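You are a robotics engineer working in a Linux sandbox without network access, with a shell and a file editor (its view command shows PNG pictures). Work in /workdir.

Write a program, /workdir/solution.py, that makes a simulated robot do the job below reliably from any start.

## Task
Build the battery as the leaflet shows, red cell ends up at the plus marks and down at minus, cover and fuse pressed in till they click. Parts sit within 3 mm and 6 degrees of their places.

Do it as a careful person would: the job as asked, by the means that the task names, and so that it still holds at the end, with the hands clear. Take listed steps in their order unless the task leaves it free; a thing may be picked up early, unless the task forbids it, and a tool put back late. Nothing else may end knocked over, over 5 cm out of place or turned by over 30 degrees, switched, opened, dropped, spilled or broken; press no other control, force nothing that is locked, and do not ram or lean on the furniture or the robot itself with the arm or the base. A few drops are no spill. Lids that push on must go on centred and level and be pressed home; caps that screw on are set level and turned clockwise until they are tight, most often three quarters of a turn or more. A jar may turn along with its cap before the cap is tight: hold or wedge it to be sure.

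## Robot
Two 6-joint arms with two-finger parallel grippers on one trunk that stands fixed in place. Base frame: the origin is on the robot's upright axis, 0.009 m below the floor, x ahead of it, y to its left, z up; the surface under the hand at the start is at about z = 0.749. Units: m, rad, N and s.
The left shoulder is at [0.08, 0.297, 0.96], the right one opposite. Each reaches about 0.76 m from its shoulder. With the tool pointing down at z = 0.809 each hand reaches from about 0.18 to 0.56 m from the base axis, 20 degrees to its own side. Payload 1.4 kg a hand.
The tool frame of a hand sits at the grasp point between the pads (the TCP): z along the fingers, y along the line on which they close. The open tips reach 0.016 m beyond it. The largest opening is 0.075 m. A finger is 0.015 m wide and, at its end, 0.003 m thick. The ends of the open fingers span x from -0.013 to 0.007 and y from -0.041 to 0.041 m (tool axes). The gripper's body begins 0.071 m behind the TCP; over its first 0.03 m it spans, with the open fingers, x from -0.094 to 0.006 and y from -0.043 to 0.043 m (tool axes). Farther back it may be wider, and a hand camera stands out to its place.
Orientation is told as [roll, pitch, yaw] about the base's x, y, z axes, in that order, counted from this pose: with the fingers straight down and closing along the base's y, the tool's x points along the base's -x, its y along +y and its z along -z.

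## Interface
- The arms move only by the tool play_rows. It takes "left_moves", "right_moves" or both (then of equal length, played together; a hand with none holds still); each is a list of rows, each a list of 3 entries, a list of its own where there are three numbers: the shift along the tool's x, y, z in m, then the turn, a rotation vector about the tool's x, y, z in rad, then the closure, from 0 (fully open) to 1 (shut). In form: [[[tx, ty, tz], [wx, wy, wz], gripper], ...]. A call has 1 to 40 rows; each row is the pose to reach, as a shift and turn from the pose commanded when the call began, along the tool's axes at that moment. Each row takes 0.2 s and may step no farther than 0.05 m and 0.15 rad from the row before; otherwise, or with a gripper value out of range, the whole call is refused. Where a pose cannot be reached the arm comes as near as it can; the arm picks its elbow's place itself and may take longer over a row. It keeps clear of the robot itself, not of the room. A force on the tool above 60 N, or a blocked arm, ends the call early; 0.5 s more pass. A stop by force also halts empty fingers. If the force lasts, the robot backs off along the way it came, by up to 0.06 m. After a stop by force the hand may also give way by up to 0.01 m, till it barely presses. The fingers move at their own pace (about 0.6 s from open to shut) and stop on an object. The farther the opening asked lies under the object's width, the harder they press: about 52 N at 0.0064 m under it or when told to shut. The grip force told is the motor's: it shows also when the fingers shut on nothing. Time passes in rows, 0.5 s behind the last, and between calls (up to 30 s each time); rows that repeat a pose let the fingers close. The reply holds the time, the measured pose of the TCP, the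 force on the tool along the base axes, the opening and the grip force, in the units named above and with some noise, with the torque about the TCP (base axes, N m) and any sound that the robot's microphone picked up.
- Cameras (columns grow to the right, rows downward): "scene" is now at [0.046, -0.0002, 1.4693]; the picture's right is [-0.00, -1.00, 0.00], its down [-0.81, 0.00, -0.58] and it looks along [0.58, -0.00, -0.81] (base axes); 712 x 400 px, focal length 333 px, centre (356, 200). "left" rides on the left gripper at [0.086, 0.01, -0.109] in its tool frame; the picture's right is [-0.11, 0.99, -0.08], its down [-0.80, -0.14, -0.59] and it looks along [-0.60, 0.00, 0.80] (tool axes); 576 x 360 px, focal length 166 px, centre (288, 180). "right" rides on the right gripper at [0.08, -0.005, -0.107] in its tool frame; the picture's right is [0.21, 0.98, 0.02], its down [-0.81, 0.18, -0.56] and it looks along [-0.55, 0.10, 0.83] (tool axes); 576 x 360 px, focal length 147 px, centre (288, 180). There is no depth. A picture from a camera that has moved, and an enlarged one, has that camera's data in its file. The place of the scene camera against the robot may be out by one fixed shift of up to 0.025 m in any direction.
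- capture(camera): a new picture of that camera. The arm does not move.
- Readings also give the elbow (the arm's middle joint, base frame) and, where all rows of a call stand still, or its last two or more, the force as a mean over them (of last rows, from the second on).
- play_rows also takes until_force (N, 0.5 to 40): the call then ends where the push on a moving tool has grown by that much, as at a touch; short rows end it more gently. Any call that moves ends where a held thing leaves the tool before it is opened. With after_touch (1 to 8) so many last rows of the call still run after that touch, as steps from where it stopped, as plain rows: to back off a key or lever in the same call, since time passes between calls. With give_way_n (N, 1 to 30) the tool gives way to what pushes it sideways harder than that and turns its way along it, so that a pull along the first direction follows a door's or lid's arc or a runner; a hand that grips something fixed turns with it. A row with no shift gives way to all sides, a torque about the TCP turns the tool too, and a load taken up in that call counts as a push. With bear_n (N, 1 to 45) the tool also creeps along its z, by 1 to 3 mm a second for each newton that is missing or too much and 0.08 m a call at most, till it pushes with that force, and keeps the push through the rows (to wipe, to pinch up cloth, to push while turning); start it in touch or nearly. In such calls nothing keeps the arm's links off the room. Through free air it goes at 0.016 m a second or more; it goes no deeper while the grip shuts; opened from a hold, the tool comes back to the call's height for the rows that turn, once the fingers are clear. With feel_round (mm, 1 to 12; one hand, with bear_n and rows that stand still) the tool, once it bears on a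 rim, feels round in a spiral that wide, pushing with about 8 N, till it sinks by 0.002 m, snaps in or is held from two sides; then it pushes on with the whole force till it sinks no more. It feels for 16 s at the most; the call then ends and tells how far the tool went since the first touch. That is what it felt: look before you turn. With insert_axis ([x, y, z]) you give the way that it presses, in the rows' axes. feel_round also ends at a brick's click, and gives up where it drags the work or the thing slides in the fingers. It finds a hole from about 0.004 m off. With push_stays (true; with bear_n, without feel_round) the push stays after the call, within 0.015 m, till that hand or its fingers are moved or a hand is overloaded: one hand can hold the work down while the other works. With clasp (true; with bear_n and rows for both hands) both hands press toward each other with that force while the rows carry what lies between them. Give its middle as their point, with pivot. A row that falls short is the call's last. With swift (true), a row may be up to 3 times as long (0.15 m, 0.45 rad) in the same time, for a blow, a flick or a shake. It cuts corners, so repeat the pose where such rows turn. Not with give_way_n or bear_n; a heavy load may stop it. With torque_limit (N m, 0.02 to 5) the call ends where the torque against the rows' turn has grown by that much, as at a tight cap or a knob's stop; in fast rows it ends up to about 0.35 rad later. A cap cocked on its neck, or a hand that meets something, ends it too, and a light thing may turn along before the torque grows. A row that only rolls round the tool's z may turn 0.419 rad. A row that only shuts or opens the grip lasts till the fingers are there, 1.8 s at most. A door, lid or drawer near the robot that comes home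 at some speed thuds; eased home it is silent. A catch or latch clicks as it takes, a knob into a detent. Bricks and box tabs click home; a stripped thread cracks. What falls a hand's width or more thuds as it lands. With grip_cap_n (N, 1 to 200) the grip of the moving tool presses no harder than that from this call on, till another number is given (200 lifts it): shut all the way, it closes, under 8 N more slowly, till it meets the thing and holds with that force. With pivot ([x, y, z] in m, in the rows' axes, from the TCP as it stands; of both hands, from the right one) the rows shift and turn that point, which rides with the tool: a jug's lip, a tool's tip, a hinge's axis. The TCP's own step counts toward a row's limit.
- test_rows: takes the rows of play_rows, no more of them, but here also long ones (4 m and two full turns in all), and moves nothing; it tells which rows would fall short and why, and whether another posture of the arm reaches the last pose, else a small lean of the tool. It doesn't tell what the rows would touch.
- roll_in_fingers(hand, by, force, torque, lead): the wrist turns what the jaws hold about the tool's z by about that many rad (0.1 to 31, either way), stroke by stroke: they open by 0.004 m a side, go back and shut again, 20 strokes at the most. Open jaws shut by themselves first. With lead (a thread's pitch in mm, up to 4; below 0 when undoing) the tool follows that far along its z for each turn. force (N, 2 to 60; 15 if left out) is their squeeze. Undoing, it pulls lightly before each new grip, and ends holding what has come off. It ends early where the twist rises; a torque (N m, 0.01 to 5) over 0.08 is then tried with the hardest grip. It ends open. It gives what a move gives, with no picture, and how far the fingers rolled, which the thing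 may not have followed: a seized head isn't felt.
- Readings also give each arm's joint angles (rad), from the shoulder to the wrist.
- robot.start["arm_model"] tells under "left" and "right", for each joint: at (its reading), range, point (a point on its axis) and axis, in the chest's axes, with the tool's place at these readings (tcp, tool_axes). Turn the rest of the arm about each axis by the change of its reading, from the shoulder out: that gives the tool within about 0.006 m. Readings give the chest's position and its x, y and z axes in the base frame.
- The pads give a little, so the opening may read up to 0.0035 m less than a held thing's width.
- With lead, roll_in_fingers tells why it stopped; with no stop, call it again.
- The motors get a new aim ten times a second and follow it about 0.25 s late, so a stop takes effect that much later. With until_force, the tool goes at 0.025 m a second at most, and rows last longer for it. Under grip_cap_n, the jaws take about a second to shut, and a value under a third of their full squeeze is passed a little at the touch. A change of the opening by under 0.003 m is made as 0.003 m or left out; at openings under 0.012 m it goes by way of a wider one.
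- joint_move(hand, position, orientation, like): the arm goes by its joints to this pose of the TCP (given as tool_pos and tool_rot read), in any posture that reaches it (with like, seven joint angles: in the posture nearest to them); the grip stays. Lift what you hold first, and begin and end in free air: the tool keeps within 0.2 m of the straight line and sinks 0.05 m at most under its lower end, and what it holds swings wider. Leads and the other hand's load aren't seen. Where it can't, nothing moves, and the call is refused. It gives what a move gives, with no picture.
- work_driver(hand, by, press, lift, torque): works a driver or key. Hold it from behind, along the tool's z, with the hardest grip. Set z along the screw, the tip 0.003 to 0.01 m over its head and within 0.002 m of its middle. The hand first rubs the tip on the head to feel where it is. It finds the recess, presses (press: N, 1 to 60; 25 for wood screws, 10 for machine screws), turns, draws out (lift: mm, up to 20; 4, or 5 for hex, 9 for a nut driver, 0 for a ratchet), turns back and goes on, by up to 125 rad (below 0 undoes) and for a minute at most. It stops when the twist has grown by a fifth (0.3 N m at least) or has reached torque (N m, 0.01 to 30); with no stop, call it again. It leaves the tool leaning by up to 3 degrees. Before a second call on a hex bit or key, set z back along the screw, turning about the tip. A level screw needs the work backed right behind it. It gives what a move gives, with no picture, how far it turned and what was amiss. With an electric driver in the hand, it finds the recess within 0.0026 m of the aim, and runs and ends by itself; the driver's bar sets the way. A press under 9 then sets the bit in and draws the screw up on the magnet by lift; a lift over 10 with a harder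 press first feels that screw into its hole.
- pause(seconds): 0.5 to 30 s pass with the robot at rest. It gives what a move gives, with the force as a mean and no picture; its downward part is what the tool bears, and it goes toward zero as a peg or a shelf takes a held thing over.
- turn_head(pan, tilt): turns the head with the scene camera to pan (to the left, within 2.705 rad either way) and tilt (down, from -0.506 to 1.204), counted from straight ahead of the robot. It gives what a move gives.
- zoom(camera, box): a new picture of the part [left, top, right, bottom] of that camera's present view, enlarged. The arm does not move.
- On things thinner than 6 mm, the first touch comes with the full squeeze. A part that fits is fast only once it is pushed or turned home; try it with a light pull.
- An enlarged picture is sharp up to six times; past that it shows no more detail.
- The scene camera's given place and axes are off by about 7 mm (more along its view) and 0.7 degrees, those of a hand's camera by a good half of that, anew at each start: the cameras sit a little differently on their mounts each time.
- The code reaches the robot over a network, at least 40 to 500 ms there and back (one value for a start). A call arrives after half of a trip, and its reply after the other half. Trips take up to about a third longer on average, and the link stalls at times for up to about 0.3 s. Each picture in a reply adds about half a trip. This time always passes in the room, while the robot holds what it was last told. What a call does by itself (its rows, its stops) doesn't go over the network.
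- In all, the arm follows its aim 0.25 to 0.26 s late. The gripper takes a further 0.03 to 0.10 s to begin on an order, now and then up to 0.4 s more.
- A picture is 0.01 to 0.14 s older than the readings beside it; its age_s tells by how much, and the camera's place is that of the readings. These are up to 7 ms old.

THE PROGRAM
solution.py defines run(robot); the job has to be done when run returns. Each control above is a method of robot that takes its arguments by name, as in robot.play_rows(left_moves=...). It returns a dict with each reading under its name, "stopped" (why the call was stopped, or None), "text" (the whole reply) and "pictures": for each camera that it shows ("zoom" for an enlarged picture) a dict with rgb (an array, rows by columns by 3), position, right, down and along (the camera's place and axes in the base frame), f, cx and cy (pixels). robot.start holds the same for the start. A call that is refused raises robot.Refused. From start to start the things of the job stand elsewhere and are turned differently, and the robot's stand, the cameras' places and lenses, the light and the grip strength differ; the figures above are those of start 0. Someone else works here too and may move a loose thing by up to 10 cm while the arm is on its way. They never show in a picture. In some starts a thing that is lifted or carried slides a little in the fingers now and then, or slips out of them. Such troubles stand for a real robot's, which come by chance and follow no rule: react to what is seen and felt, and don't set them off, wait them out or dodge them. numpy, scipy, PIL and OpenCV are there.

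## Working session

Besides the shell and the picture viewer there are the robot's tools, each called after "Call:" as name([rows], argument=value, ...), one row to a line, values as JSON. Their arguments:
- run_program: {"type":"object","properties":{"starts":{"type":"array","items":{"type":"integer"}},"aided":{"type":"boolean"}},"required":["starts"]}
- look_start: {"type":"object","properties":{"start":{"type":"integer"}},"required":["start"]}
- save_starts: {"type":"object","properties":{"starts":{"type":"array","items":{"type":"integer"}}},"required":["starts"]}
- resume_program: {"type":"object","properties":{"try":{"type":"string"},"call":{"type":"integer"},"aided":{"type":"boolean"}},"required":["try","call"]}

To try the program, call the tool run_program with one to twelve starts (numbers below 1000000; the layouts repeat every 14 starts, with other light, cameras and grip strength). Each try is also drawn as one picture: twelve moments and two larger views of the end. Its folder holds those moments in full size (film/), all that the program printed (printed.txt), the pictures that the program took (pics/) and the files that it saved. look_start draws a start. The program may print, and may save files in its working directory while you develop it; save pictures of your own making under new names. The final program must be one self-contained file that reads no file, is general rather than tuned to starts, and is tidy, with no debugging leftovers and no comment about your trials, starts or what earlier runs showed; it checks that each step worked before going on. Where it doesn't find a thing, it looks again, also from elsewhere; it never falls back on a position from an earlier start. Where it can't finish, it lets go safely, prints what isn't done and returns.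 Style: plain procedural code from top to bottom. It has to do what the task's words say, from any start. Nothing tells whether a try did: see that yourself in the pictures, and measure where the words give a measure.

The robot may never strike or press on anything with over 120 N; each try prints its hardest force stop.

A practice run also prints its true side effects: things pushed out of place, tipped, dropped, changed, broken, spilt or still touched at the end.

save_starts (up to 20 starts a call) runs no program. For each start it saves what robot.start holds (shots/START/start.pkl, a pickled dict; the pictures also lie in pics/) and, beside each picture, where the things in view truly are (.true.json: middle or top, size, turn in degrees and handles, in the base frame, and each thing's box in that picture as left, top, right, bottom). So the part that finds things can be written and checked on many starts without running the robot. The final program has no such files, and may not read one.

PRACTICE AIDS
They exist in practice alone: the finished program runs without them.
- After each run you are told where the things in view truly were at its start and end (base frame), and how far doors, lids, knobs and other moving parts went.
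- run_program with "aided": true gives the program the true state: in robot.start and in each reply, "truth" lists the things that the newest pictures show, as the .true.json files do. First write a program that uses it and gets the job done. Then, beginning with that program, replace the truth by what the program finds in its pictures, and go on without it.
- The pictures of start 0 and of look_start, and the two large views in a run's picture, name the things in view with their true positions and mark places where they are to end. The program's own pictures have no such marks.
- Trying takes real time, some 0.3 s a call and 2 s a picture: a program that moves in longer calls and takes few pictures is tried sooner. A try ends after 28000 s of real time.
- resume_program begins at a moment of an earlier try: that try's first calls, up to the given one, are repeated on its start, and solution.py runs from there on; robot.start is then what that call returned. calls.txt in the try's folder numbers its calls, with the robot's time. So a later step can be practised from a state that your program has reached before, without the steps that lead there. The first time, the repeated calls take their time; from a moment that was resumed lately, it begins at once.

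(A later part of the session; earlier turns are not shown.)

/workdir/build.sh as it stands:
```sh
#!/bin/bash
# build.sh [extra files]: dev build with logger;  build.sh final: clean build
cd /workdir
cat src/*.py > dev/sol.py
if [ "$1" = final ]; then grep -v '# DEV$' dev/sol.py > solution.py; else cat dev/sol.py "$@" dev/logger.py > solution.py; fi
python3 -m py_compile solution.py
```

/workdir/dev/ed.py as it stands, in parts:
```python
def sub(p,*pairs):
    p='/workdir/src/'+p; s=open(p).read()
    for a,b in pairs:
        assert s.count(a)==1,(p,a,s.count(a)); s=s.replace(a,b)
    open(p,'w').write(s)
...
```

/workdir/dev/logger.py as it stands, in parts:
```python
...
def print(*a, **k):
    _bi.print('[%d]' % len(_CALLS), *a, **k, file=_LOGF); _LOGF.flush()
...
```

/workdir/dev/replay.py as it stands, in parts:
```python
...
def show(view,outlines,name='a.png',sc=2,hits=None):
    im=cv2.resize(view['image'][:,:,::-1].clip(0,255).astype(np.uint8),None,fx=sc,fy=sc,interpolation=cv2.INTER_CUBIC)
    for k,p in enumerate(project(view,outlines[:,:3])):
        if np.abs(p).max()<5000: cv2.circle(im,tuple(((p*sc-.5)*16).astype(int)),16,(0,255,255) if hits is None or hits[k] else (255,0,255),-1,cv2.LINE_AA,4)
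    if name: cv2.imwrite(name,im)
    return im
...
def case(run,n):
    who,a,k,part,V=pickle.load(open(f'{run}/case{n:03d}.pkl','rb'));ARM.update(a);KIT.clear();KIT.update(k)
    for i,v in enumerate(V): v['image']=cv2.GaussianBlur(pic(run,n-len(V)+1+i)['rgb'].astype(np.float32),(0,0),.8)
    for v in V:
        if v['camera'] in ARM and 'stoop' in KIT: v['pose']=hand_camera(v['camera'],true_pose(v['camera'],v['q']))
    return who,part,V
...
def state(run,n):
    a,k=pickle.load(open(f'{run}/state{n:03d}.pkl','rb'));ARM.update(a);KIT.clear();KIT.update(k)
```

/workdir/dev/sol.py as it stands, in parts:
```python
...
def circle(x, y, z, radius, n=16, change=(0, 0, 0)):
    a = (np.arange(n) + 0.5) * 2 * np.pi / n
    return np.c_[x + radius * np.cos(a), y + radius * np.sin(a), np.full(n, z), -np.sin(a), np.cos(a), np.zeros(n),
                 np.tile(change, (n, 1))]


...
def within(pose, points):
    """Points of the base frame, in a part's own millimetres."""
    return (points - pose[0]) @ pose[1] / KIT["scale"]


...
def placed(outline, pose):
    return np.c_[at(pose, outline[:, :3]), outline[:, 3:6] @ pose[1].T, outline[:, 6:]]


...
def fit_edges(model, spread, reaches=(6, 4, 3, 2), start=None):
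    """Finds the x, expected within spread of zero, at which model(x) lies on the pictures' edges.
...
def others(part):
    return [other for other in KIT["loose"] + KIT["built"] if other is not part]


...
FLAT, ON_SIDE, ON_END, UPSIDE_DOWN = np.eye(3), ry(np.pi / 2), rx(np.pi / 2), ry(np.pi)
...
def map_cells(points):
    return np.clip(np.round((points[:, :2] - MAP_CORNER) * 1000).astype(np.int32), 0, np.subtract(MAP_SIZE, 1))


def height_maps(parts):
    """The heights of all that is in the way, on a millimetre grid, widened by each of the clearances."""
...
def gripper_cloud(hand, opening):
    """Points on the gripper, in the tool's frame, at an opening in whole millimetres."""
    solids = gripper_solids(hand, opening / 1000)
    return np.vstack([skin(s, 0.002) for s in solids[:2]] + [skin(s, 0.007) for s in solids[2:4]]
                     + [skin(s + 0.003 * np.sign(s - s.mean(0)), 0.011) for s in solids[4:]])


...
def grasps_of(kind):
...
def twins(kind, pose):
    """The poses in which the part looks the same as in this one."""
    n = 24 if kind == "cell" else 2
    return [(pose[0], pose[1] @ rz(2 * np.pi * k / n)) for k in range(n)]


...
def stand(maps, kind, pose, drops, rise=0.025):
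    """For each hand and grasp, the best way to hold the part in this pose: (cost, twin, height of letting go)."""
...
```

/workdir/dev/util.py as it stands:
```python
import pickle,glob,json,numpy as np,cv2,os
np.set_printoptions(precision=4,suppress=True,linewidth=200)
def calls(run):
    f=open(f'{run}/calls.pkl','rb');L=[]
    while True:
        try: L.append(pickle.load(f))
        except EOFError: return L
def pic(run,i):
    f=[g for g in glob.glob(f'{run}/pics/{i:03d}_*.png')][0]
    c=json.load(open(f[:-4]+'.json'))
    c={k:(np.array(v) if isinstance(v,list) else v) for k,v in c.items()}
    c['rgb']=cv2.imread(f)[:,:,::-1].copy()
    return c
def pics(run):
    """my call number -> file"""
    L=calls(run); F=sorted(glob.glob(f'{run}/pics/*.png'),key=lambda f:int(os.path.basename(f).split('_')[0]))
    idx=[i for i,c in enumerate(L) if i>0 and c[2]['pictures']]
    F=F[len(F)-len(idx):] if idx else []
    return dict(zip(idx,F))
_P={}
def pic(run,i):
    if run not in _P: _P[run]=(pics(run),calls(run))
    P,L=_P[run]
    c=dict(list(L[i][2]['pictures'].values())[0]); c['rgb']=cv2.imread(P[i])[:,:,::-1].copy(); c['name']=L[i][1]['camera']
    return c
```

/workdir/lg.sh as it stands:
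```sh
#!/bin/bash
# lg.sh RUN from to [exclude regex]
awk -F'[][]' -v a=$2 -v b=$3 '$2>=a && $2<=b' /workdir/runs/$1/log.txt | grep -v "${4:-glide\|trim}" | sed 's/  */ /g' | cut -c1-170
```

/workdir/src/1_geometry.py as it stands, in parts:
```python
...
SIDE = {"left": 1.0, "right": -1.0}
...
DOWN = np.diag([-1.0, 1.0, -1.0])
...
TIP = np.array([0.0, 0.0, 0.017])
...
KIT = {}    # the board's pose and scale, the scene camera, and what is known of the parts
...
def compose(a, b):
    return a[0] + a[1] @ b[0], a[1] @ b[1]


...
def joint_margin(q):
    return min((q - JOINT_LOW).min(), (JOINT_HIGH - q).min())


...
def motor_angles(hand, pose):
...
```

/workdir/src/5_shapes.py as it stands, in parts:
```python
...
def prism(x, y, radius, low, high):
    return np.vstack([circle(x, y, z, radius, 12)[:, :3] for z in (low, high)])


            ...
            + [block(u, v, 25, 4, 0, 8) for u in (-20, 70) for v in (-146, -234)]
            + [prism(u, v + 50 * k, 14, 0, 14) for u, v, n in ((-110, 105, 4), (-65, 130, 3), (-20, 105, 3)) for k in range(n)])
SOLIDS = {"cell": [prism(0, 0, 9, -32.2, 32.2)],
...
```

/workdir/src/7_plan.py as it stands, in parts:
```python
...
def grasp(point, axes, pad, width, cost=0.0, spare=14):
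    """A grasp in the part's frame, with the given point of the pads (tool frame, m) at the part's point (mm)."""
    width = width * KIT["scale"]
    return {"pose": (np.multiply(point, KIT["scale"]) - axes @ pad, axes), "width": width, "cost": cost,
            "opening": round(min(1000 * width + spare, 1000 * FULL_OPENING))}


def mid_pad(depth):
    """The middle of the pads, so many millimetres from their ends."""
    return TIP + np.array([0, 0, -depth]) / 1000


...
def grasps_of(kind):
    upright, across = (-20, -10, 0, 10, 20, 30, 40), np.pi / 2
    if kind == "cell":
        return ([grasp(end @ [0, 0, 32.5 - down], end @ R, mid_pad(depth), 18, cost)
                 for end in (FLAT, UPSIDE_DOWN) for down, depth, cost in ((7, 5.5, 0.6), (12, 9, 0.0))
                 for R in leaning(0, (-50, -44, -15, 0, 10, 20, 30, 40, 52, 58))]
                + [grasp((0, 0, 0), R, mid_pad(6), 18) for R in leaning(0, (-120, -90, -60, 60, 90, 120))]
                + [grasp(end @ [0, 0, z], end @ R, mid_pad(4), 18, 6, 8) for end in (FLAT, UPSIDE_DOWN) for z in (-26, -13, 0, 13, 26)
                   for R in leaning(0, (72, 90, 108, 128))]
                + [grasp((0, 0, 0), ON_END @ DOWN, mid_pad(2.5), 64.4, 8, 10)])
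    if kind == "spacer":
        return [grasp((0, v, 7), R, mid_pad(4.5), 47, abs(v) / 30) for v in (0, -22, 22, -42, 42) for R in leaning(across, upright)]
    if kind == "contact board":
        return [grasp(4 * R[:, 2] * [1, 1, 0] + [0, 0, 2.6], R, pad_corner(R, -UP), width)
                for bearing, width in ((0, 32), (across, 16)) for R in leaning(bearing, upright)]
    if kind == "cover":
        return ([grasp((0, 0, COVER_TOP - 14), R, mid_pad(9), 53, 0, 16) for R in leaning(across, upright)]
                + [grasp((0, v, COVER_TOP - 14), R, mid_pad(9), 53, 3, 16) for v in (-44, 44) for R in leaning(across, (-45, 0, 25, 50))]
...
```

```bash
cd /workdir && cat > dev/x.py <<'F'
from replay import *
state('runs/036_start138',467)
part=[p for p in KIT['loose'] if p['kind']=='cell'][0]
maps=height_maps(others(part))
print({k:round(v[0],1) for k,v in stand(maps,'cell',part['pose'],[(0,0)]).items()})
for hand,(k,hold) in itertools.product(SIDE,enumerate(grasps_of('cell'))):
    if k<46: continue
    best=None
    for twin in twins('cell',part['pose']):
        tool=compose(twin,hold['pose'])
        if abs(tool[1][2,1])<.13 and tool[1][2,2]<-.45:
            m=joint_margin(motor_angles(hand,tool))
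            P=tool[0]+gripper_cloud(hand,hold['opening'])@tool[1].T
            i,j=map_cells(P).T; d=maps[0][i,j]-P[:,2]-.001
            if m>0.02: print(hand,k,round(m,2),(d>0).sum(),round(d.max()*1000,1),within(KIT['board'],P[d.argmax()]).round(), within(KIT['board'],tool[0]+tool[1]@TIP).round())
F
python3 dev/x.py
```

```text
{}
left 46 0.36 127 10.2 [-96. 152.   3.] [-94. 169.   5.]
left 47 0.83 96 8.4 [-80. 179.   5.] [-93. 169.   5.]
left 48 0.76 81 10.0 [-104.  157.    3.] [-92. 168.   5.]
left 49 0.38 87 85.5 [-236.  245.   38.] [-91. 167.   6.]
left 50 0.31 144 20.8 [ 42. 151.  48.] [-83. 163.   5.]
left 51 0.79 102 8.4 [-70. 171.   5.] [-82. 162.   5.]
left 52 0.82 76 10.0 [-79. 176.   3.] [-81. 162.   5.]
left 53 0.43 79 11.2 [-78. 175.   2.] [-79. 161.   6.]
left 54 0.25 174 25.6 [ 44. 137.  43.] [-71. 157.   5.]
left 55 0.76 115 8.4 [-72. 139.   5.] [-70. 156.   5.]
left 56 0.88 97 10.0 [-68. 170.   3.] [-69. 156.   5.]
left 57 0.48 93 11.2 [-66. 169.   2.] [-68. 155.   6.]
left 58 0.18 198 29.6 [ 42. 132.  39.] [-60. 151.   5.]
left 59 0.72 107 8.4 [-60. 133.   5.] [-59. 150.   5.]
left 60 0.94 94 10.1 [-70. 138.   3.] [-58. 150.   5.]
left 61 0.54 93 11.3 [-68. 137.   2.] [-57. 149.   6.]
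left 62 0.09 212 31.6 [ 40. 115.  37.] [-48. 145.   5.]
left 63 0.68 101 8.5 [-35. 154.   5.] [-47. 144.   5.]
left 64 1.01 84 10.1 [-59. 132.   3.] [-46. 144.   5.]
left 65 0.59 85 11.3 [-57. 131.   2.] [-45. 143.   6.]
left 86 0.16 75 60.4 [ -2. 288. -25.] [-71. 154.   7.]
left 86 0.37 20 22.3 [ -4. 285.  13.] [-71. 155.   7.]
left 86 0.52 5 3.2 [-106.  168.   10.] [-71. 155.   7.]
left 86 0.64 12 5.1 [-106.  168.    8.] [-70. 156.   6.]
left 86 0.75 19 6.8 [-106.  168.    6.] [-70. 156.   6.]
left 86 0.69 43 8.4 [-105.  169.    5.] [-70. 157.   6.]
left 86 0.51 109 9.2 [-108.  170.    4.] [-70. 157.   7.]
left 86 0.25 239 10.6 [-108.  169.    3.] [-69. 158.   7.]
right 46 0.6 127 10.2 [-96. 152.   3.] [-94. 169.   5.]
right 47 0.55 96 8.4 [-80. 179.   5.] [-93. 169.   5.]
right 48 0.41 82 19.8 [-233.  211.  103.] [-92. 168.   5.]
right 49 0.23 103 83.6 [-234.  226.   40.] [-91. 167.   6.]
right 50 0.58 144 20.8 [ 42. 151.  48.] [-83. 163.   5.]
right 51 0.58 102 8.4 [-70. 171.   5.] [-82. 162.   5.]
right 52 0.44 76 10.0 [-79. 176.   3.] [-81. 162.   5.]
right 53 0.26 87 77.0 [-234.  233.   47.] [-79. 161.   6.]
right 54 0.55 174 25.6 [ 44. 137.  43.] [-71. 157.   5.]
right 55 0.61 115 8.4 [-72. 139.   5.] [-70. 156.   5.]
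right 56 0.48 97 10.0 [-68. 170.   3.] [-69. 156.   5.]
right 57 0.3 94 75.4 [-231.  210.   48.] [-68. 155.   6.]
right 58 0.52 198 29.6 [ 42. 132.  39.] [-60. 151.   5.]
right 59 0.64 107 8.4 [-60. 133.   5.] [-59. 150.   5.]
right 60 0.51 94 10.1 [-70. 138.   3.] [-58. 150.   5.]
right 61 0.34 93 11.3 [-68. 137.   2.] [-57. 149.   6.]
right 62 0.5 212 31.6 [ 40. 115.  37.] [-48. 145.   5.]
right 63 0.65 101 8.5 [-35. 154.   5.] [-47. 144.   5.]
right 64 0.54 84 10.1 [-59. 132.   3.] [-46. 144.   5.]
right 65 0.38 85 11.3 [-57. 131.   2.] [-45. 143.   6.]
right 66 0.49 135 10.3 [-59. 132.   3.] [-46. 144.   5.]
right 67 0.35 96 8.5 [-52. 130.   5.] [-47. 144.   5.]
right 68 0.21 81 10.1 [-51. 128.   3.] [-48. 145.   5.]
right 70 0.52 149 10.2 [-70. 139.   3.] [-58. 150.   5.]
right 71 0.39 114 8.4 [-61. 134.   5.] [-59. 150.   5.]
right 72 0.24 97 10.1 [-62. 134.   3.] [-60. 151.   5.]
right 73 0.03 99 33.2 [ 78. 110.  36.] [-61. 151.   6.]
right 74 0.55 141 10.2 [-68. 170.   3.] [-69. 156.   5.]
right 75 0.42 114 8.4 [-72. 140.   5.] [-70. 156.   5.]
right 76 0.27 96 10.1 [-74. 140.   3.] [-71. 157.   5.]
right 77 0.06 110 33.7 [ 64. 110.  35.] [-72. 157.   6.]
right 78 0.59 127 10.2 [-80. 176.   3.] [-81. 162.   5.]
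right 79 0.45 97 8.4 [-70. 171.   5.] [-82. 162.   5.]
right 80 0.3 82 10.0 [-72. 172.   3.] [-83. 163.   5.]
right 81 0.1 104 34.2 [ 50. 111.  35.] [-84. 164.   6.]
right 82 0.62 138 10.1 [-105.  157.    3.] [-92. 168.   5.]
right 83 0.48 91 8.4 [-96. 154.   5.] [-93. 169.   5.]
right 84 0.34 76 10.0 [-97. 153.   3.] [-94. 169.   5.]
right 85 0.14 94 33.6 [ 41. 122.  35.] [-95. 170.   6.]
```

```bash
cd /workdir && cat > dev/x.py <<'F'
from replay import *
run='runs/036_start138'
who,part,V=case(run,454)
v=V[0]
print(who)
R=[(u,vv+50*k) for u,vv,n in ((-110,105,4),(-65,130,3),(-20,105,3)) for k in range(n)]
def model(x):
    o=np.vstack([circle(u+x[3],w+x[4],13+x[0],13+x[1],40,(-.5,-.5,-.5)) for u,w in R]+[circle(u+x[3],w+x[4],13+x[0],10+x[2],40,(.5,.5,.5)) for u,w in R])
    return [(v,placed(o,KIT['board']),np.ones(len(o),bool))]
x,c,s,h=fit_edges(model,(3,2,2,.3,.3),(7,4,3,2)); print(x,h.sum(),s.sum())
o=np.vstack([model(x)[0][1],placed(np.vstack([circle(u,w,0,13+x[1],40) for u,w in R]),KIT['board'])])
show(v,o)
F
python3 dev/x.py
```

```text
look_closer
[-0.8992 -0.1543  0.3796 -2.561  -0.7381] 692 738
```

View /workdir/a.png

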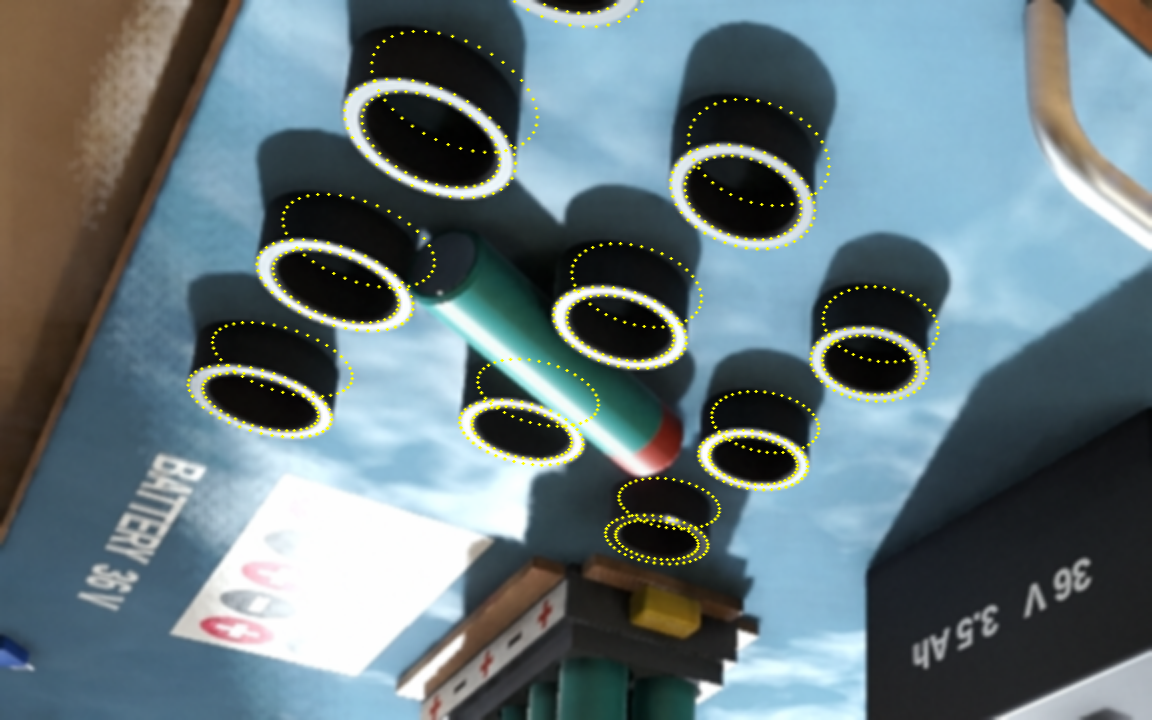

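```bash
cd /workdir && cat > dev/x.py <<'F'
from ed import *
sub('5_shapes.py', ('prism(u, v + 50 * k, 14, 0, 14)','prism(u, v + 50 * k, 13, 0, 13.5)'))
sub('7_plan.py', ('''[grasp((0, 0, 0), ON_END @ DOWN, mid_pad(2.5), 64.4, 8, 10)])''','''[grasp((0, 0, 0), ON_END @ DOWN, mid_pad(depth), 64.4, 10 - depth, 10) for depth in (2, -4)])'''))
F
python3 dev/x.py; ./res.sh 036_start138 449 'KIT["loose"] = [p for p in KIT["loose"] if p["kind"] != "cell"]; step = build_order(robot)[9]; [try_step(robot, *step) for _ in range(4) if len(KIT["built"]) < 10]'; python3 dev/t_drop.py cell 200
```

```text
no grasp 1 of 200 tight 0 13.70208740234375
```

Call:
resume_program(try="036_start138", call=449)

```text
start 138: the program ran to its end; ended at 875 s after 82 calls; force stops 0; side effects: pack board was pushed out of place; picture: runs/038_start138/film.png
truly, at the start (base frame, m): battery cell middle [0.436, -0.081, 0.787], turned -120.0 degrees; battery cell middle [0.434, -0.013, 0.787], turned 128.0 degrees; battery cell middle [0.451, 0.056, 0.787], turned -139.0 degrees; battery cell middle [0.446, 0.15, 0.787], turned -172.0 degrees; battery cell middle [0.473, -0.064, 0.787], turned 148.0 degrees; battery cell middle [0.487, 0.053, 0.787], turned 127.0 degrees; battery cell middle [0.493, 0.101, 0.787], turned 83.0 degrees; battery cell middle [0.516, -0.068, 0.787], turned -119.0 degrees; battery cell middle [0.538, -0.003, 0.787], turned -161.0 degrees; battery cell middle [0.573, 0.047, 0.787], turned -104.0 degrees; cell spacer middle [0.588, -0.355, 0.771], turned -111.0 degrees; contact board middle [0.5, -0.336, 0.767], turned -100.0 degrees; battery cover middle [0.631, 0.001, 0.793], turned 82.0 degrees; blade fuse middle [0.401, -0.251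, 0.756], turned -150.0 degrees; folded blue t-shirt middle [0.468, -0.624, 0.793], turned -95.0 degrees; folded blue t-shirt middle [0.469, -0.624, 0.772], turned -94.0 degrees
truly, at the end (base frame, m): battery cell middle [0.364, -0.187, 0.791], turned -142.0 degrees; battery cell middle [0.394, -0.1, 0.791], turned 153.0 degrees; battery cell middle [0.37, -0.12, 0.791], turned -175.0 degrees; battery cell middle [0.368, -0.143, 0.791], turned 150.0 degrees; battery cell middle [0.393, -0.123, 0.791], turned 172.0 degrees; battery cell middle [0.386, -0.189, 0.791], turned -178.0 degrees; battery cell middle [0.388, -0.167, 0.791], turned 95.0 degrees; battery cell middle [0.39, -0.145, 0.791], turned -80.0 degrees; battery cell middle [0.366, -0.165, 0.791], turned 36.0 degrees; battery cell middle [0.372, -0.098, 0.791], turned -127.0 degrees; cell spacer middle [0.421, -0.337, 0.771], turned -111.0 degrees; contact board middle [0.333, -0.317, 0.767], turned -100.0 degrees; battery cover middle [0.466, 0.019, 0.793], turned 81.0 degrees; blade fuse middle [0.234, -0.231, 0.756], turned -151.0 degrees; folded blue t-shirt middle [0.468, -0.624, 0.793], turned -95.0 degrees; folded blue t-shirt middle [0.469, -0.624, 0.772], turned -94.0 degrees
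real s 208 cpu 31
```

```bash
cd /workdir; ./lg.sh 038_start138 0 999 "glide\|trim\|slid" | cut -c1-150
```

```text
[6] props [ 0.33 0.19 -0.23 0.15 0.13 -0.28 -0.22 -0.52 -0.38 -0.4 -0.22]
[6] found cell [-71. 156. 10.] [ 0.83 -0.56 -0.01] 63 20 0.32
[6] PLAN cell left 26.7 False 0 87 0.065 [-71. 156. 10.] [-120. 60. 9.]
[9] fit cell s2/24 s148/176 l55/74 l87/101 moved [-0.1 0.4 0.4] [-0.1 -0.3 -0. ] [ 3. 2. -2. 4. 2. -2.]
[13] at grasp [-0.3 -1. 0.5]
[14] gripped 0.0652 0.0653 [-0.3 -1. 0.5]
[20] fit cell s47/63 s180/216 r61/83 r238/257 l54/67 l227/267 moved [-0. -1.2 1.3] [ 0.5 -0.1 0.6] grip change [-0. -0.9 1.1] [-3. 1. -5. 8. -5. -1.]
[28] PLAN cell right 9.5 False 0 41 0.018 [-120. 62. 9.] [-103. -30. 9.]
[31] fit cell s53/68 s50/54 r76/90 r131/134 moved [-0.6 0.8 0.2] [0.4 2.4 0. ] [ 1. -8. 13. -11. -6. 5.]
[34] at grasp [0.4 0.8 0.2]
[35] gripped 0.0174 0.0183 [0.3 0.8 0.2]
[41] fit cell s0/0 s36/44 l35/58 l136/335 r47/75 r180/239 moved [ 0. -0.4 0.3] [-0.3 0.1 0. ] grip change [ 0.4 -0.1 -0.3] [ 2. -5. 6. -2. -1. 3.]
[49] PLAN cell right 6.1 True 0.013 29 0.018 [-105. -32. 9.] [-11. -22. 37.]
[52] fit cell s0/0 s16/19 r63/84 r186/248 moved [-0.4 0. 0.3] [-0.1 0.4 -0. ] [-0. -3. 6. -5. -3. 3.]
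[56] at grasp [-0.1 1.2 0.6]
[57] gripped 0.0176 0.0183 [0. 1.1 0.6]
[62] fit cell s41/66 s179/249 l51/76 l179/318 r37/75 r164/198 moved [-0.1 0.5 -0.4] [ 0.8 -0.5 -0.1] grip change [ 1.9 -0.3 0.9] [ 2. -6. 3. -0. 2. -0
[66] fit cell s47/65 s181/243 l31/53 l147/318 r21/47 r211/277 moved [-0.7 0.2 0.4] [-0.3 0.6 -0.1] grip change [-0.2 0.1 -0.9] [-1. -6. 9. -8. 3. -1.]
[74] entering [0.7 1.6 1.8]
[75] lowered 2 [ -0.4 1.6 -13.3] 0.013
[75] let go True 0.0174
[82] fit cell s43/56 s199/273 l18/43 l168/322 r26/44 r231/289 moved [ 0.4 -0.4 0.1] [ 0.7 -0.3 -0. ] [-0. -2. 10. -8. -2. -3.]
[82] SEATED cell [-0.4 -0.4 -0.1] [-0.3 -0.7]
```

```bash
cd /workdir; ./build.sh dev/chaos.py
```

```text
(no output)
```

Call:
run_program(starts=[17,19,22,25], aided=true)

```text
start 17: the program crashed; ended at 0 s after 0 calls; force stops 0; side effects: none; picture: runs/039_start17/film.png
truly, at the start (base frame, m): battery cell middle [0.412, -0.042, 0.789], turned -155.0 degrees; battery cell middle [0.447, 0.039, 0.789], turned -135.0 degrees; battery cell middle [0.434, 0.135, 0.789], turned -11.0 degrees; battery cell middle [0.453, 0.19, 0.789], turned 46.0 degrees; battery cell middle [0.496, -0.06, 0.789], turned -174.0 degrees; battery cell middle [0.49, 0.086, 0.789], turned -67.0 degrees; battery cell middle [0.48, 0.119, 0.789], turned -147.0 degrees; battery cell middle [0.512, -0.011, 0.789], turned -80.0 degrees; battery cell middle [0.533, 0.057, 0.789], turned -178.0 degrees; battery cell middle [0.537, 0.106, 0.789], turned -140.0 degrees; cell spacer middle [0.587, -0.264, 0.77], turned 31.0 degrees; contact board middle [0.479, -0.284, 0.77], turned 103.0 degrees; battery cover middle [0.59, 0.082, 0.783], turned 81.0 degrees; blade fuse middle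 [0.388, -0.263, 0.759], turned 101.0 degrees; folded blue t-shirt middle [0.462, -0.561, 0.796], turned -95.0 degrees; folded blue t-shirt middle [0.464, -0.56, 0.775], turned -94.0 degrees
truly, at the end (base frame, m): battery cell middle [0.412, -0.042, 0.789], turned -155.0 degrees; battery cell middle [0.447, 0.039, 0.789], turned -135.0 degrees; battery cell middle [0.434, 0.135, 0.789], turned -11.0 degrees; battery cell middle [0.453, 0.19, 0.789], turned 46.0 degrees; battery cell middle [0.496, -0.06, 0.789], turned -174.0 degrees; battery cell middle [0.49, 0.086, 0.789], turned -67.0 degrees; battery cell middle [0.48, 0.119, 0.789], turned -147.0 degrees; battery cell middle [0.512, -0.011, 0.789], turned -80.0 degrees; battery cell middle [0.533, 0.057, 0.789], turned -178.0 degrees; battery cell middle [0.537, 0.106, 0.789], turned -140.0 degrees; cell spacer middle [0.587, -0.264, 0.77], turned 31.0 degrees; contact board middle [0.479, -0.284, 0.77], turned 103.0 degrees; battery cover middle [0.59, 0.082, 0.783], turned 81.0 degrees; blade fuse middle [0.388, -0.263, 0.759], turned 101.0 degrees; folded blue t-shirt middle [0.462, -0.561, 0.796], turned -95.0 degrees; folded blue t-shirt middle [0.464, -0.56, 0.775], turned -94.0 degrees
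Traceback (most recent call last):
  File "solution.py", line 2065, in <module>
    _rng = np.random.default_rng(int(__import__('os').environ.get('S', 0)) + int(_time.time() * 1000) % 100000)
                                                                                 ^^^^^
NameError: name '_time' is not defined

start 19: the program crashed; ended at 0 s after 0 calls; force stops 0; side effects: none; picture: runs/039_start19/film.png
truly, at the start (base frame, m): battery cell middle [0.429, 0.009, 0.78], turned 83.0 degrees; battery cell middle [0.44, 0.082, 0.78], turned -64.0 degrees; battery cell middle [0.436, 0.133, 0.78], turned -143.0 degrees; battery cell middle [0.413, 0.173, 0.78], turned -73.0 degrees; battery cell middle [0.488, 0.059, 0.78], turned 146.0 degrees; battery cell middle [0.484, 0.111, 0.78], turned -34.0 degrees; battery cell middle [0.48, 0.162, 0.78], turned 14.0 degrees; battery cell middle [0.536, 0.037, 0.78], turned -11.0 degrees; battery cell middle [0.527, 0.117, 0.78], turned 50.0 degrees; battery cell middle [0.588, 0.095, 0.78], turned -177.0 degrees; cell spacer middle [0.559, -0.251, 0.764], turned -86.0 degrees; contact board middle [0.663, -0.247, 0.76], turned 127.0 degrees; battery cover middle [0.646, 0.14, 0.786], turned -72.0 degrees; blade fuse middle [0.45, -0.309, 0.749], turned -17.0 degrees; blue t-shirt middle [0.503, 0.425, 0.765], its own corners (two of the hem, then the upper outer ends) [[0.426, 0.413, 0.735], [0.497, 0.428, 0.735], [0.561, 0.328, 0.735], [0.444, 0.497, 0.735]], the middle of its top edge [0.589, 0.407, 0.739], 20% lying open; battery base middle [0.566, -0.064, 0.76], turned -86.0 degrees
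truly, at the end (base frame, m): battery cell middle [0.429, 0.009, 0.78], turned 83.0 degrees; battery cell middle [0.44, 0.082, 0.78], turned -64.0 degrees; battery cell middle [0.436, 0.133, 0.78], turned -143.0 degrees; battery cell middle [0.413, 0.173, 0.78], turned -73.0 degrees; battery cell middle [0.488, 0.059, 0.78], turned 146.0 degrees; battery cell middle [0.484, 0.111, 0.78], turned -34.0 degrees; battery cell middle [0.48, 0.162, 0.78], turned 14.0 degrees; battery cell middle [0.536, 0.037, 0.78], turned -11.0 degrees; battery cell middle [0.527, 0.117, 0.78], turned 50.0 degrees; battery cell middle [0.588, 0.095, 0.78], turned -177.0 degrees; cell spacer middle [0.559, -0.251, 0.764], turned -86.0 degrees; contact board middle [0.663, -0.247, 0.76], turned 127.0 degrees; battery cover middle [0.646, 0.14, 0.786], turned -72.0 degrees; blade fuse middle [0.45, -0.309, 0.749], turned -17.0 degrees; blue t-shirt middle [0.503, 0.425, 0.765], its own corners (two of the hem, then the upper outer ends) [[0.426, 0.413, 0.735], [0.497, 0.428, 0.735], [0.561, 0.328, 0.735], [0.444, 0.497, 0.735]], the middle of its top edge [0.589, 0.407, 0.739], 20% lying open; battery base middle [0.566, -0.064, 0.76], turned -86.0 degrees
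Traceback (most recent call last):
  File "solution.py", line 2065, in <module>
    _rng = np.random.default_rng(int(__import__('os').environ.get('S', 0)) + int(_time.time() * 1000) % 100000)
                                                                                 ^^^^^
NameError: name '_time' is not defined

start 22: the program crashed; ended at 0 s after 0 calls; force stops 0; side effects: none; picture: runs/039_start22/film.png
truly, at the start (base frame, m): battery cell middle [0.38, -0.011, 0.781], turned -148.0 degrees; battery cell middle [0.403, 0.114, 0.781], turned 99.0 degrees; battery cell middle [0.404, 0.191, 0.781], turned 1.0 degrees; battery cell middle [0.41, 0.253, 0.781], turned -31.0 degrees; battery cell middle [0.465, -0.003, 0.781], turned 34.0 degrees; battery cell middle [0.446, 0.163, 0.781], turned 95.0 degrees; battery cell middle [0.45, 0.217, 0.781], turned -68.0 degrees; battery cell middle [0.495, 0.061, 0.781], turned -156.0 degrees; battery cell middle [0.496, 0.113, 0.781], turned 176.0 degrees; battery cell middle [0.486, 0.184, 0.781], turned 111.0 degrees; cell spacer middle [0.508, -0.229, 0.765], turned 90.0 degrees; contact board middle [0.597, -0.232, 0.761], turned 85.0 degrees; battery cover middle [0.599, 0.187, 0.775], turned 177.0 degrees; blade fuse middle [0.383, -0.293, 0.75], turned -67.0 degrees; folded blue t-shirt middle [0.475, -0.514, 0.787], turned -91.0 degrees; folded blue t-shirt middle [0.476, -0.514, 0.766], turned -89.0 degrees
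truly, at the end (base frame, m): battery cell middle [0.38, -0.011, 0.781], turned -148.0 degrees; battery cell middle [0.403, 0.114, 0.781], turned 99.0 degrees; battery cell middle [0.404, 0.191, 0.781], turned 1.0 degrees; battery cell middle [0.41, 0.253, 0.781], turned -31.0 degrees; battery cell middle [0.465, -0.003, 0.781], turned 34.0 degrees; battery cell middle [0.446, 0.163, 0.781], turned 95.0 degrees; battery cell middle [0.45, 0.217, 0.781], turned -68.0 degrees; battery cell middle [0.495, 0.061, 0.781], turned -156.0 degrees; battery cell middle [0.496, 0.113, 0.781], turned 176.0 degrees; battery cell middle [0.486, 0.184, 0.781], turned 111.0 degrees; cell spacer middle [0.508, -0.229, 0.765], turned 90.0 degrees; contact board middle [0.597, -0.232, 0.761], turned 85.0 degrees; battery cover middle [0.599, 0.187, 0.775], turned 177.0 degrees; blade fuse middle [0.383, -0.293, 0.75], turned -67.0 degrees; folded blue t-shirt middle [0.475, -0.514, 0.787], turned -91.0 degrees; folded blue t-shirt middle [0.476, -0.514, 0.766], turned -89.0 degrees
Traceback (most recent call last):
  File "solution.py", line 2065, in <module>
    _rng = np.random.default_rng(int(__import__('os').environ.get('S', 0)) + int(_time.time() * 1000) % 100000)
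                                                                                 ^^^^^
NameError: name '_time' is not defined

start 25: the program crashed; ended at 0 s after 0 calls; force stops 0; side effects: none; picture: runs/039_start25/film.png
truly, at the start (base frame, m): battery cell middle [0.438, -0.004, 0.791], turned -62.0 degrees; battery cell middle [0.437, 0.048, 0.791], turned -130.0 degrees; battery cell middle [0.437, 0.099, 0.791], turned -163.0 degrees; battery cell middle [0.436, 0.151, 0.791], turned -166.0 degrees; battery cell middle [0.467, -0.114, 0.791], turned -79.0 degrees; battery cell middle [0.483, 0.074, 0.791], turned 164.0 degrees; battery cell middle [0.483, 0.126, 0.791], turned 6.0 degrees; battery cell middle [0.531, -0.003, 0.791], turned -60.0 degrees; battery cell middle [0.53, 0.049, 0.791], turned -143.0 degrees; battery cell middle [0.552, 0.093, 0.791], turned 118.0 degrees; cell spacer middle [0.513, -0.294, 0.775], turned -85.0 degrees; contact board middle [0.606, -0.295, 0.771], turned 103.0 degrees; battery cover middle [0.622, 0.088, 0.785], turned -87.0 degrees; blade fuse middle [0.427, -0.194, 0.76], turned -59.0 degrees; folded blue t-shirt middle [0.526, -0.579, 0.797], turned -89.0 degrees; folded blue t-shirt middle [0.527, -0.578, 0.776], turned -88.0 degrees
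truly, at the end (base frame, m): battery cell middle [0.438, -0.004, 0.791], turned -62.0 degrees; battery cell middle [0.437, 0.048, 0.791], turned -130.0 degrees; battery cell middle [0.437, 0.099, 0.791], turned -163.0 degrees; battery cell middle [0.436, 0.151, 0.791], turned -166.0 degrees; battery cell middle [0.467, -0.114, 0.791], turned -79.0 degrees; battery cell middle [0.483, 0.074, 0.791], turned 164.0 degrees; battery cell middle [0.483, 0.126, 0.791], turned 6.0 degrees; battery cell middle [0.531, -0.003, 0.791], turned -60.0 degrees; battery cell middle [0.53, 0.049, 0.791], turned -143.0 degrees; battery cell middle [0.552, 0.093, 0.791], turned 118.0 degrees; cell spacer middle [0.513, -0.294, 0.775], turned -85.0 degrees; contact board middle [0.606, -0.295, 0.771], turned 103.0 degrees; battery cover middle [0.622, 0.088, 0.785], turned -87.0 degrees; blade fuse middle [0.427, -0.194, 0.76], turned -59.0 degrees; folded blue t-shirt middle [0.526, -0.579, 0.797], turned -89.0 degrees; folded blue t-shirt middle [0.527, -0.578, 0.776], turned -88.0 degrees
Traceback (most recent call last):
  File "solution.py", line 2065, in <module>
    _rng = np.random.default_rng(int(__import__('os').environ.get('S', 0)) + int(_time.time() * 1000) % 100000)
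                                                                                 ^^^^^
NameError: name '_time' is not defined
```

```bash
cd /workdir; for d in runs/039*; do echo == $d; awk '/CHAOS/{c=1} c' $d/log.txt | grep -v "glide\|trim\|slid\|STATE\|guesses\|sight\|board 0\|entering\|gripped 0\|at grasp\|press\|lowered\|let go True\|\] fit\|calibrated\|wedging\|heard\|props\|SEATED" | sed 's/  */ /g' | awk '/PLAN cell.*True/{next} 1' | cut -c1-110; done
```

```text
== runs/039_start17
== runs/039_start19
== runs/039_start22
== runs/039_start25awk: fatal: cannot open file `runs/039_start17/log.txt' for reading: No such file or directory
awk: fatal: cannot open file `runs/039_start19/log.txt' for reading: No such file or directory
awk: fatal: cannot open file `runs/039_start22/log.txt' for reading: No such file or directory
awk: fatal: cannot open file `runs/039_start25/log.txt' for reading: No such file or directory
```

```bash
cd /workdir && sed -i 's/^_rng = .*/_rng = np.random.default_rng()/' dev/chaos.py && sed -i 's|^python3 -m py_compile solution.py|mkdir -p /tmp/chk \&\& cd /tmp/chk \&\& python3 -c "import runpy; runpy.run_path(\\"/workdir/solution.py\\")"|' build.sh && ./build.sh dev/chaos.py && echo ok; cat > chaos.sh <<'F'
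#!/bin/bash
for d in /workdir/runs/$1*; do echo == $d; awk '/CHAOS/{c=1} c' $d/log.txt | grep -v "glide\|trim\|slid\|STATE\|guesses\|sight\|board 0\|entering\|gripped 0\|at grasp\|press\|lowered\|let go True\|\] fit\|calibrated\|wedging\|heard\|props\|SEATED" | sed 's/  */ /g' | awk '/PLAN cell.*True/{next} 1' | cut -c1-110; done
F
chmod +x chaos.sh
```

```text
ok
```

Call:
run_program(starts=[17,19,22,25], aided=true)

```text
start 17: the program ran to its end; ended at 1306 s after 736 calls; force stops 0; side effects: none; picture: runs/040_start17/film.png
truly, at the start (base frame, m): battery cell middle [0.412, -0.042, 0.789], turned -155.0 degrees; battery cell middle [0.447, 0.039, 0.789], turned -135.0 degrees; battery cell middle [0.434, 0.135, 0.789], turned -11.0 degrees; battery cell middle [0.453, 0.19, 0.789], turned 46.0 degrees; battery cell middle [0.496, -0.06, 0.789], turned -174.0 degrees; battery cell middle [0.49, 0.086, 0.789], turned -67.0 degrees; battery cell middle [0.48, 0.119, 0.789], turned -147.0 degrees; battery cell middle [0.512, -0.011, 0.789], turned -80.0 degrees; battery cell middle [0.533, 0.057, 0.789], turned -178.0 degrees; battery cell middle [0.537, 0.106, 0.789], turned -140.0 degrees; cell spacer middle [0.587, -0.264, 0.77], turned 31.0 degrees; contact board middle [0.479, -0.284, 0.77], turned 103.0 degrees; battery cover middle [0.59, 0.082, 0.783], turned 81.0 degrees; blade fuse middle [0.388, -0.263, 0.759], turned 101.0 degrees; folded blue t-shirt middle [0.462, -0.561, 0.796], turned -95.0 degrees; folded blue t-shirt middle [0.464, -0.56, 0.775], turned -94.0 degrees
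truly, at the end (base frame, m): battery cell middle [0.56, -0.081, 0.793], turned -175.0 degrees; battery cell middle [0.534, -0.122, 0.793], turned -100.0 degrees; battery cell middle [0.554, -0.146, 0.793], turned 0.0 degrees; battery cell middle [0.532, -0.144, 0.793], turned 42.0 degrees; battery cell middle [0.556, -0.124, 0.793], turned -150.0 degrees; battery cell middle [0.54, -0.057, 0.793], turned -167.0 degrees; battery cell middle [0.562, -0.059, 0.793], turned -131.0 degrees; battery cell middle [0.538, -0.079, 0.793], turned 142.0 degrees; battery cell middle [0.536, -0.1, 0.793], turned -160.0 degrees; cell spacer middle [0.547, -0.101, 0.827], turned 85.0 degrees; contact board middle [0.547, -0.102, 0.833], turned -95.0 degrees; battery cover middle [0.205, -0.045, 0.771], turned -91.0 degrees; blade fuse middle [0.395, -0.267, 0.759], turned 101.0 degrees; folded blue t-shirt middle [0.462, -0.561, 0.796], turned -95.0 degrees; folded blue t-shirt middle [0.464, -0.56, 0.775], turned -94.0 degrees; folded blue t-shirt middle [0.466, -0.568, 0.754], turned -97.0 degrees
real s 1671 cpu 259

start 19: the program ran to its end; ended at 1026 s after 532 calls; force stops 0; side effects: pack cell3 is still touched; picture: runs/040_start19/film.png
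truly, at the start (base frame, m): battery cell middle [0.429, 0.009, 0.78], turned 83.0 degrees; battery cell middle [0.44, 0.082, 0.78], turned -64.0 degrees; battery cell middle [0.436, 0.133, 0.78], turned -143.0 degrees; battery cell middle [0.413, 0.173, 0.78], turned -73.0 degrees; battery cell middle [0.488, 0.059, 0.78], turned 146.0 degrees; battery cell middle [0.484, 0.111, 0.78], turned -34.0 degrees; battery cell middle [0.48, 0.162, 0.78], turned 14.0 degrees; battery cell middle [0.536, 0.037, 0.78], turned -11.0 degrees; battery cell middle [0.527, 0.117, 0.78], turned 50.0 degrees; battery cell middle [0.588, 0.095, 0.78], turned -177.0 degrees; cell spacer middle [0.559, -0.251, 0.764], turned -86.0 degrees; contact board middle [0.663, -0.247, 0.76], turned 127.0 degrees; battery cover middle [0.646, 0.14, 0.786], turned -72.0 degrees; blade fuse middle [0.45, -0.309, 0.749], turned -17.0 degrees; blue t-shirt middle [0.503, 0.425, 0.765], its own corners (two of the hem, then the upper outer ends) [[0.426, 0.413, 0.735], [0.497, 0.428, 0.735], [0.561, 0.328, 0.735], [0.444, 0.497, 0.735]], the middle of its top edge [0.589, 0.407, 0.739], 20% lying open; battery base middle [0.566, -0.064, 0.76], turned -86.0 degrees
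truly, at the end (base frame, m): battery cell middle [0.586, -0.094, 0.784], turned 27.0 degrees; battery cell middle [0.584, -0.072, 0.784], turned -30.0 degrees; battery cell middle [0.588, -0.117, 0.784], turned -93.0 degrees; battery cell middle [0.07, 0.089, 0.1], turned 22.0 degrees; battery cell middle [0.583, -0.049, 0.784], turned 151.0 degrees; battery cell middle [0.49, 0.108, 0.78], turned -34.0 degrees; battery cell middle [0.558, -0.028, 0.784], turned 19.0 degrees; battery cell middle [0.581, -0.026, 0.784], turned 38.0 degrees; battery cell middle [0.533, 0.115, 0.78], turned 50.0 degrees; battery cell middle [0.562, -0.073, 0.784], turned 104.0 degrees; cell spacer middle [0.567, -0.254, 0.764], turned -85.0 degrees; contact board middle [0.671, -0.249, 0.76], turned 127.0 degrees; battery cover middle [0.652, 0.138, 0.786], turned -71.0 degrees; blade fuse middle [0.459, -0.312, 0.749], turned -17.0 degrees; blue t-shirt middle [0.503, 0.425, 0.765], its own corners (two of the hem, then the upper outer ends) [[0.426, 0.413, 0.735], [0.497, 0.428, 0.735], [0.561, 0.328, 0.735], [0.444, 0.497, 0.735]], the middle of its top edge [0.589, 0.407, 0.739], 20% lying open; folded blue t-shirt middle [0.564, -0.538, 0.786], turned -86.0 degrees
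real s 1337 cpu 119

start 22: the program ran to its end; ended at 1538 s after 928 calls; force stops 0; side effects: none; picture: runs/040_start22/film.png
truly, at the start (base frame, m): battery cell middle [0.38, -0.011, 0.781], turned -148.0 degrees; battery cell middle [0.403, 0.114, 0.781], turned 99.0 degrees; battery cell middle [0.404, 0.191, 0.781], turned 1.0 degrees; battery cell middle [0.41, 0.253, 0.781], turned -31.0 degrees; battery cell middle [0.465, -0.003, 0.781], turned 34.0 degrees; battery cell middle [0.446, 0.163, 0.781], turned 95.0 degrees; battery cell middle [0.45, 0.217, 0.781], turned -68.0 degrees; battery cell middle [0.495, 0.061, 0.781], turned -156.0 degrees; battery cell middle [0.496, 0.113, 0.781], turned 176.0 degrees; battery cell middle [0.486, 0.184, 0.781], turned 111.0 degrees; cell spacer middle [0.508, -0.229, 0.765], turned 90.0 degrees; contact board middle [0.597, -0.232, 0.761], turned 85.0 degrees; battery cover middle [0.599, 0.187, 0.775], turned 177.0 degrees; blade fuse middle [0.383, -0.293, 0.75], turned -67.0 degrees; folded blue t-shirt middle [0.475, -0.514, 0.787], turned -91.0 degrees; folded blue t-shirt middle [0.476, -0.514, 0.766], turned -89.0 degrees
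truly, at the end (base frame, m): battery cell middle [0.539, -0.028, 0.785], turned -165.0 degrees; battery cell middle [0.539, -0.005, 0.785], turned 143.0 degrees; battery cell middle [0.516, -0.027, 0.785], turned 1.0 degrees; battery cell middle [0.515, -0.05, 0.785], turned -34.0 degrees; battery cell middle [0.538, -0.073, 0.785], turned -12.0 degrees; battery cell middle [0.537, -0.096, 0.785], turned 123.0 degrees; battery cell middle [0.516, -0.005, 0.785], turned -100.0 degrees; battery cell middle [0.515, -0.073, 0.785], turned -85.0 degrees; cell spacer middle [0.527, -0.05, 0.82], turned 89.0 degrees; contact board middle [0.527, -0.051, 0.827], turned 89.0 degrees; battery cover middle [0.527, -0.051, 0.806], turned 89.0 degrees; blade fuse middle [0.527, -0.05, 0.849], turned 89.0 degrees; folded blue t-shirt middle [0.475, -0.514, 0.787], turned -91.0 degrees; folded blue t-shirt middle [0.476, -0.514, 0.766], turned -89.0 degrees; blue t-shirt middle [0.495, 0.451, 0.766], its own corners (two of the hem, then the upper outer ends) [[0.417, 0.445, 0.736], [0.49, 0.454, 0.736], [0.545, 0.349, 0.736], [0.442, 0.527, 0.736]], the middle of its top edge [0.58, 0.426, 0.74], 20% lying open; folded blue t-shirt middle [0.48, -0.521, 0.745], turned -92.0 degrees
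real s 2033 cpu 301

start 25: the program ran to its end; ended at 1559 s after 909 calls; force stops 0; side effects: none; picture: runs/040_start25/film.png
truly, at the start (base frame, m): battery cell middle [0.438, -0.004, 0.791], turned -62.0 degrees; battery cell middle [0.437, 0.048, 0.791], turned -130.0 degrees; battery cell middle [0.437, 0.099, 0.791], turned -163.0 degrees; battery cell middle [0.436, 0.151, 0.791], turned -166.0 degrees; battery cell middle [0.467, -0.114, 0.791], turned -79.0 degrees; battery cell middle [0.483, 0.074, 0.791], turned 164.0 degrees; battery cell middle [0.483, 0.126, 0.791], turned 6.0 degrees; battery cell middle [0.531, -0.003, 0.791], turned -60.0 degrees; battery cell middle [0.53, 0.049, 0.791], turned -143.0 degrees; battery cell middle [0.552, 0.093, 0.791], turned 118.0 degrees; cell spacer middle [0.513, -0.294, 0.775], turned -85.0 degrees; contact board middle [0.606, -0.295, 0.771], turned 103.0 degrees; battery cover middle [0.622, 0.088, 0.785], turned -87.0 degrees; blade fuse middle [0.427, -0.194, 0.76], turned -59.0 degrees; folded blue t-shirt middle [0.526, -0.579, 0.797], turned -89.0 degrees; folded blue t-shirt middle [0.527, -0.578, 0.776], turned -88.0 degrees
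truly, at the end (base frame, m): battery cell middle [0.573, -0.136, 0.795], turned -91.0 degrees; battery cell middle [0.549, -0.091, 0.795], turned 169.0 degrees; battery cell middle [0.549, -0.068, 0.795], turned 147.0 degrees; battery cell middle [0.572, -0.09, 0.795], turned -78.0 degrees; battery cell middle [0.573, -0.159, 0.795], turned 59.0 degrees; battery cell middle [0.55, -0.136, 0.795], turned 78.0 degrees; battery cell middle [0.551, -0.158, 0.795], turned -76.0 degrees; battery cell middle [0.55, -0.113, 0.795], turned 112.0 degrees; cell spacer middle [0.561, -0.113, 0.831], turned 91.0 degrees; contact board middle [0.561, -0.113, 0.837], turned -89.0 degrees; battery cover middle [0.561, -0.113, 0.816], turned -89.0 degrees; blade fuse middle [0.561, -0.113, 0.859], turned 92.0 degrees; blue t-shirt middle [0.52, 0.387, 0.777], its own corners (two of the hem, then the upper outer ends) [[0.443, 0.379, 0.747], [0.515, 0.39, 0.747], [0.573, 0.287, 0.746], [0.466, 0.461, 0.746]], the middle of its top edge [0.606, 0.364, 0.751], 20% lying open; folded blue t-shirt middle [0.526, -0.579, 0.797], turned -89.0 degrees; folded blue t-shirt middle [0.527, -0.578, 0.776], turned -88.0 degrees; folded blue t-shirt middle [0.531, -0.585, 0.755], turned -91.0 degrees
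real s 1973 cpu 164
```

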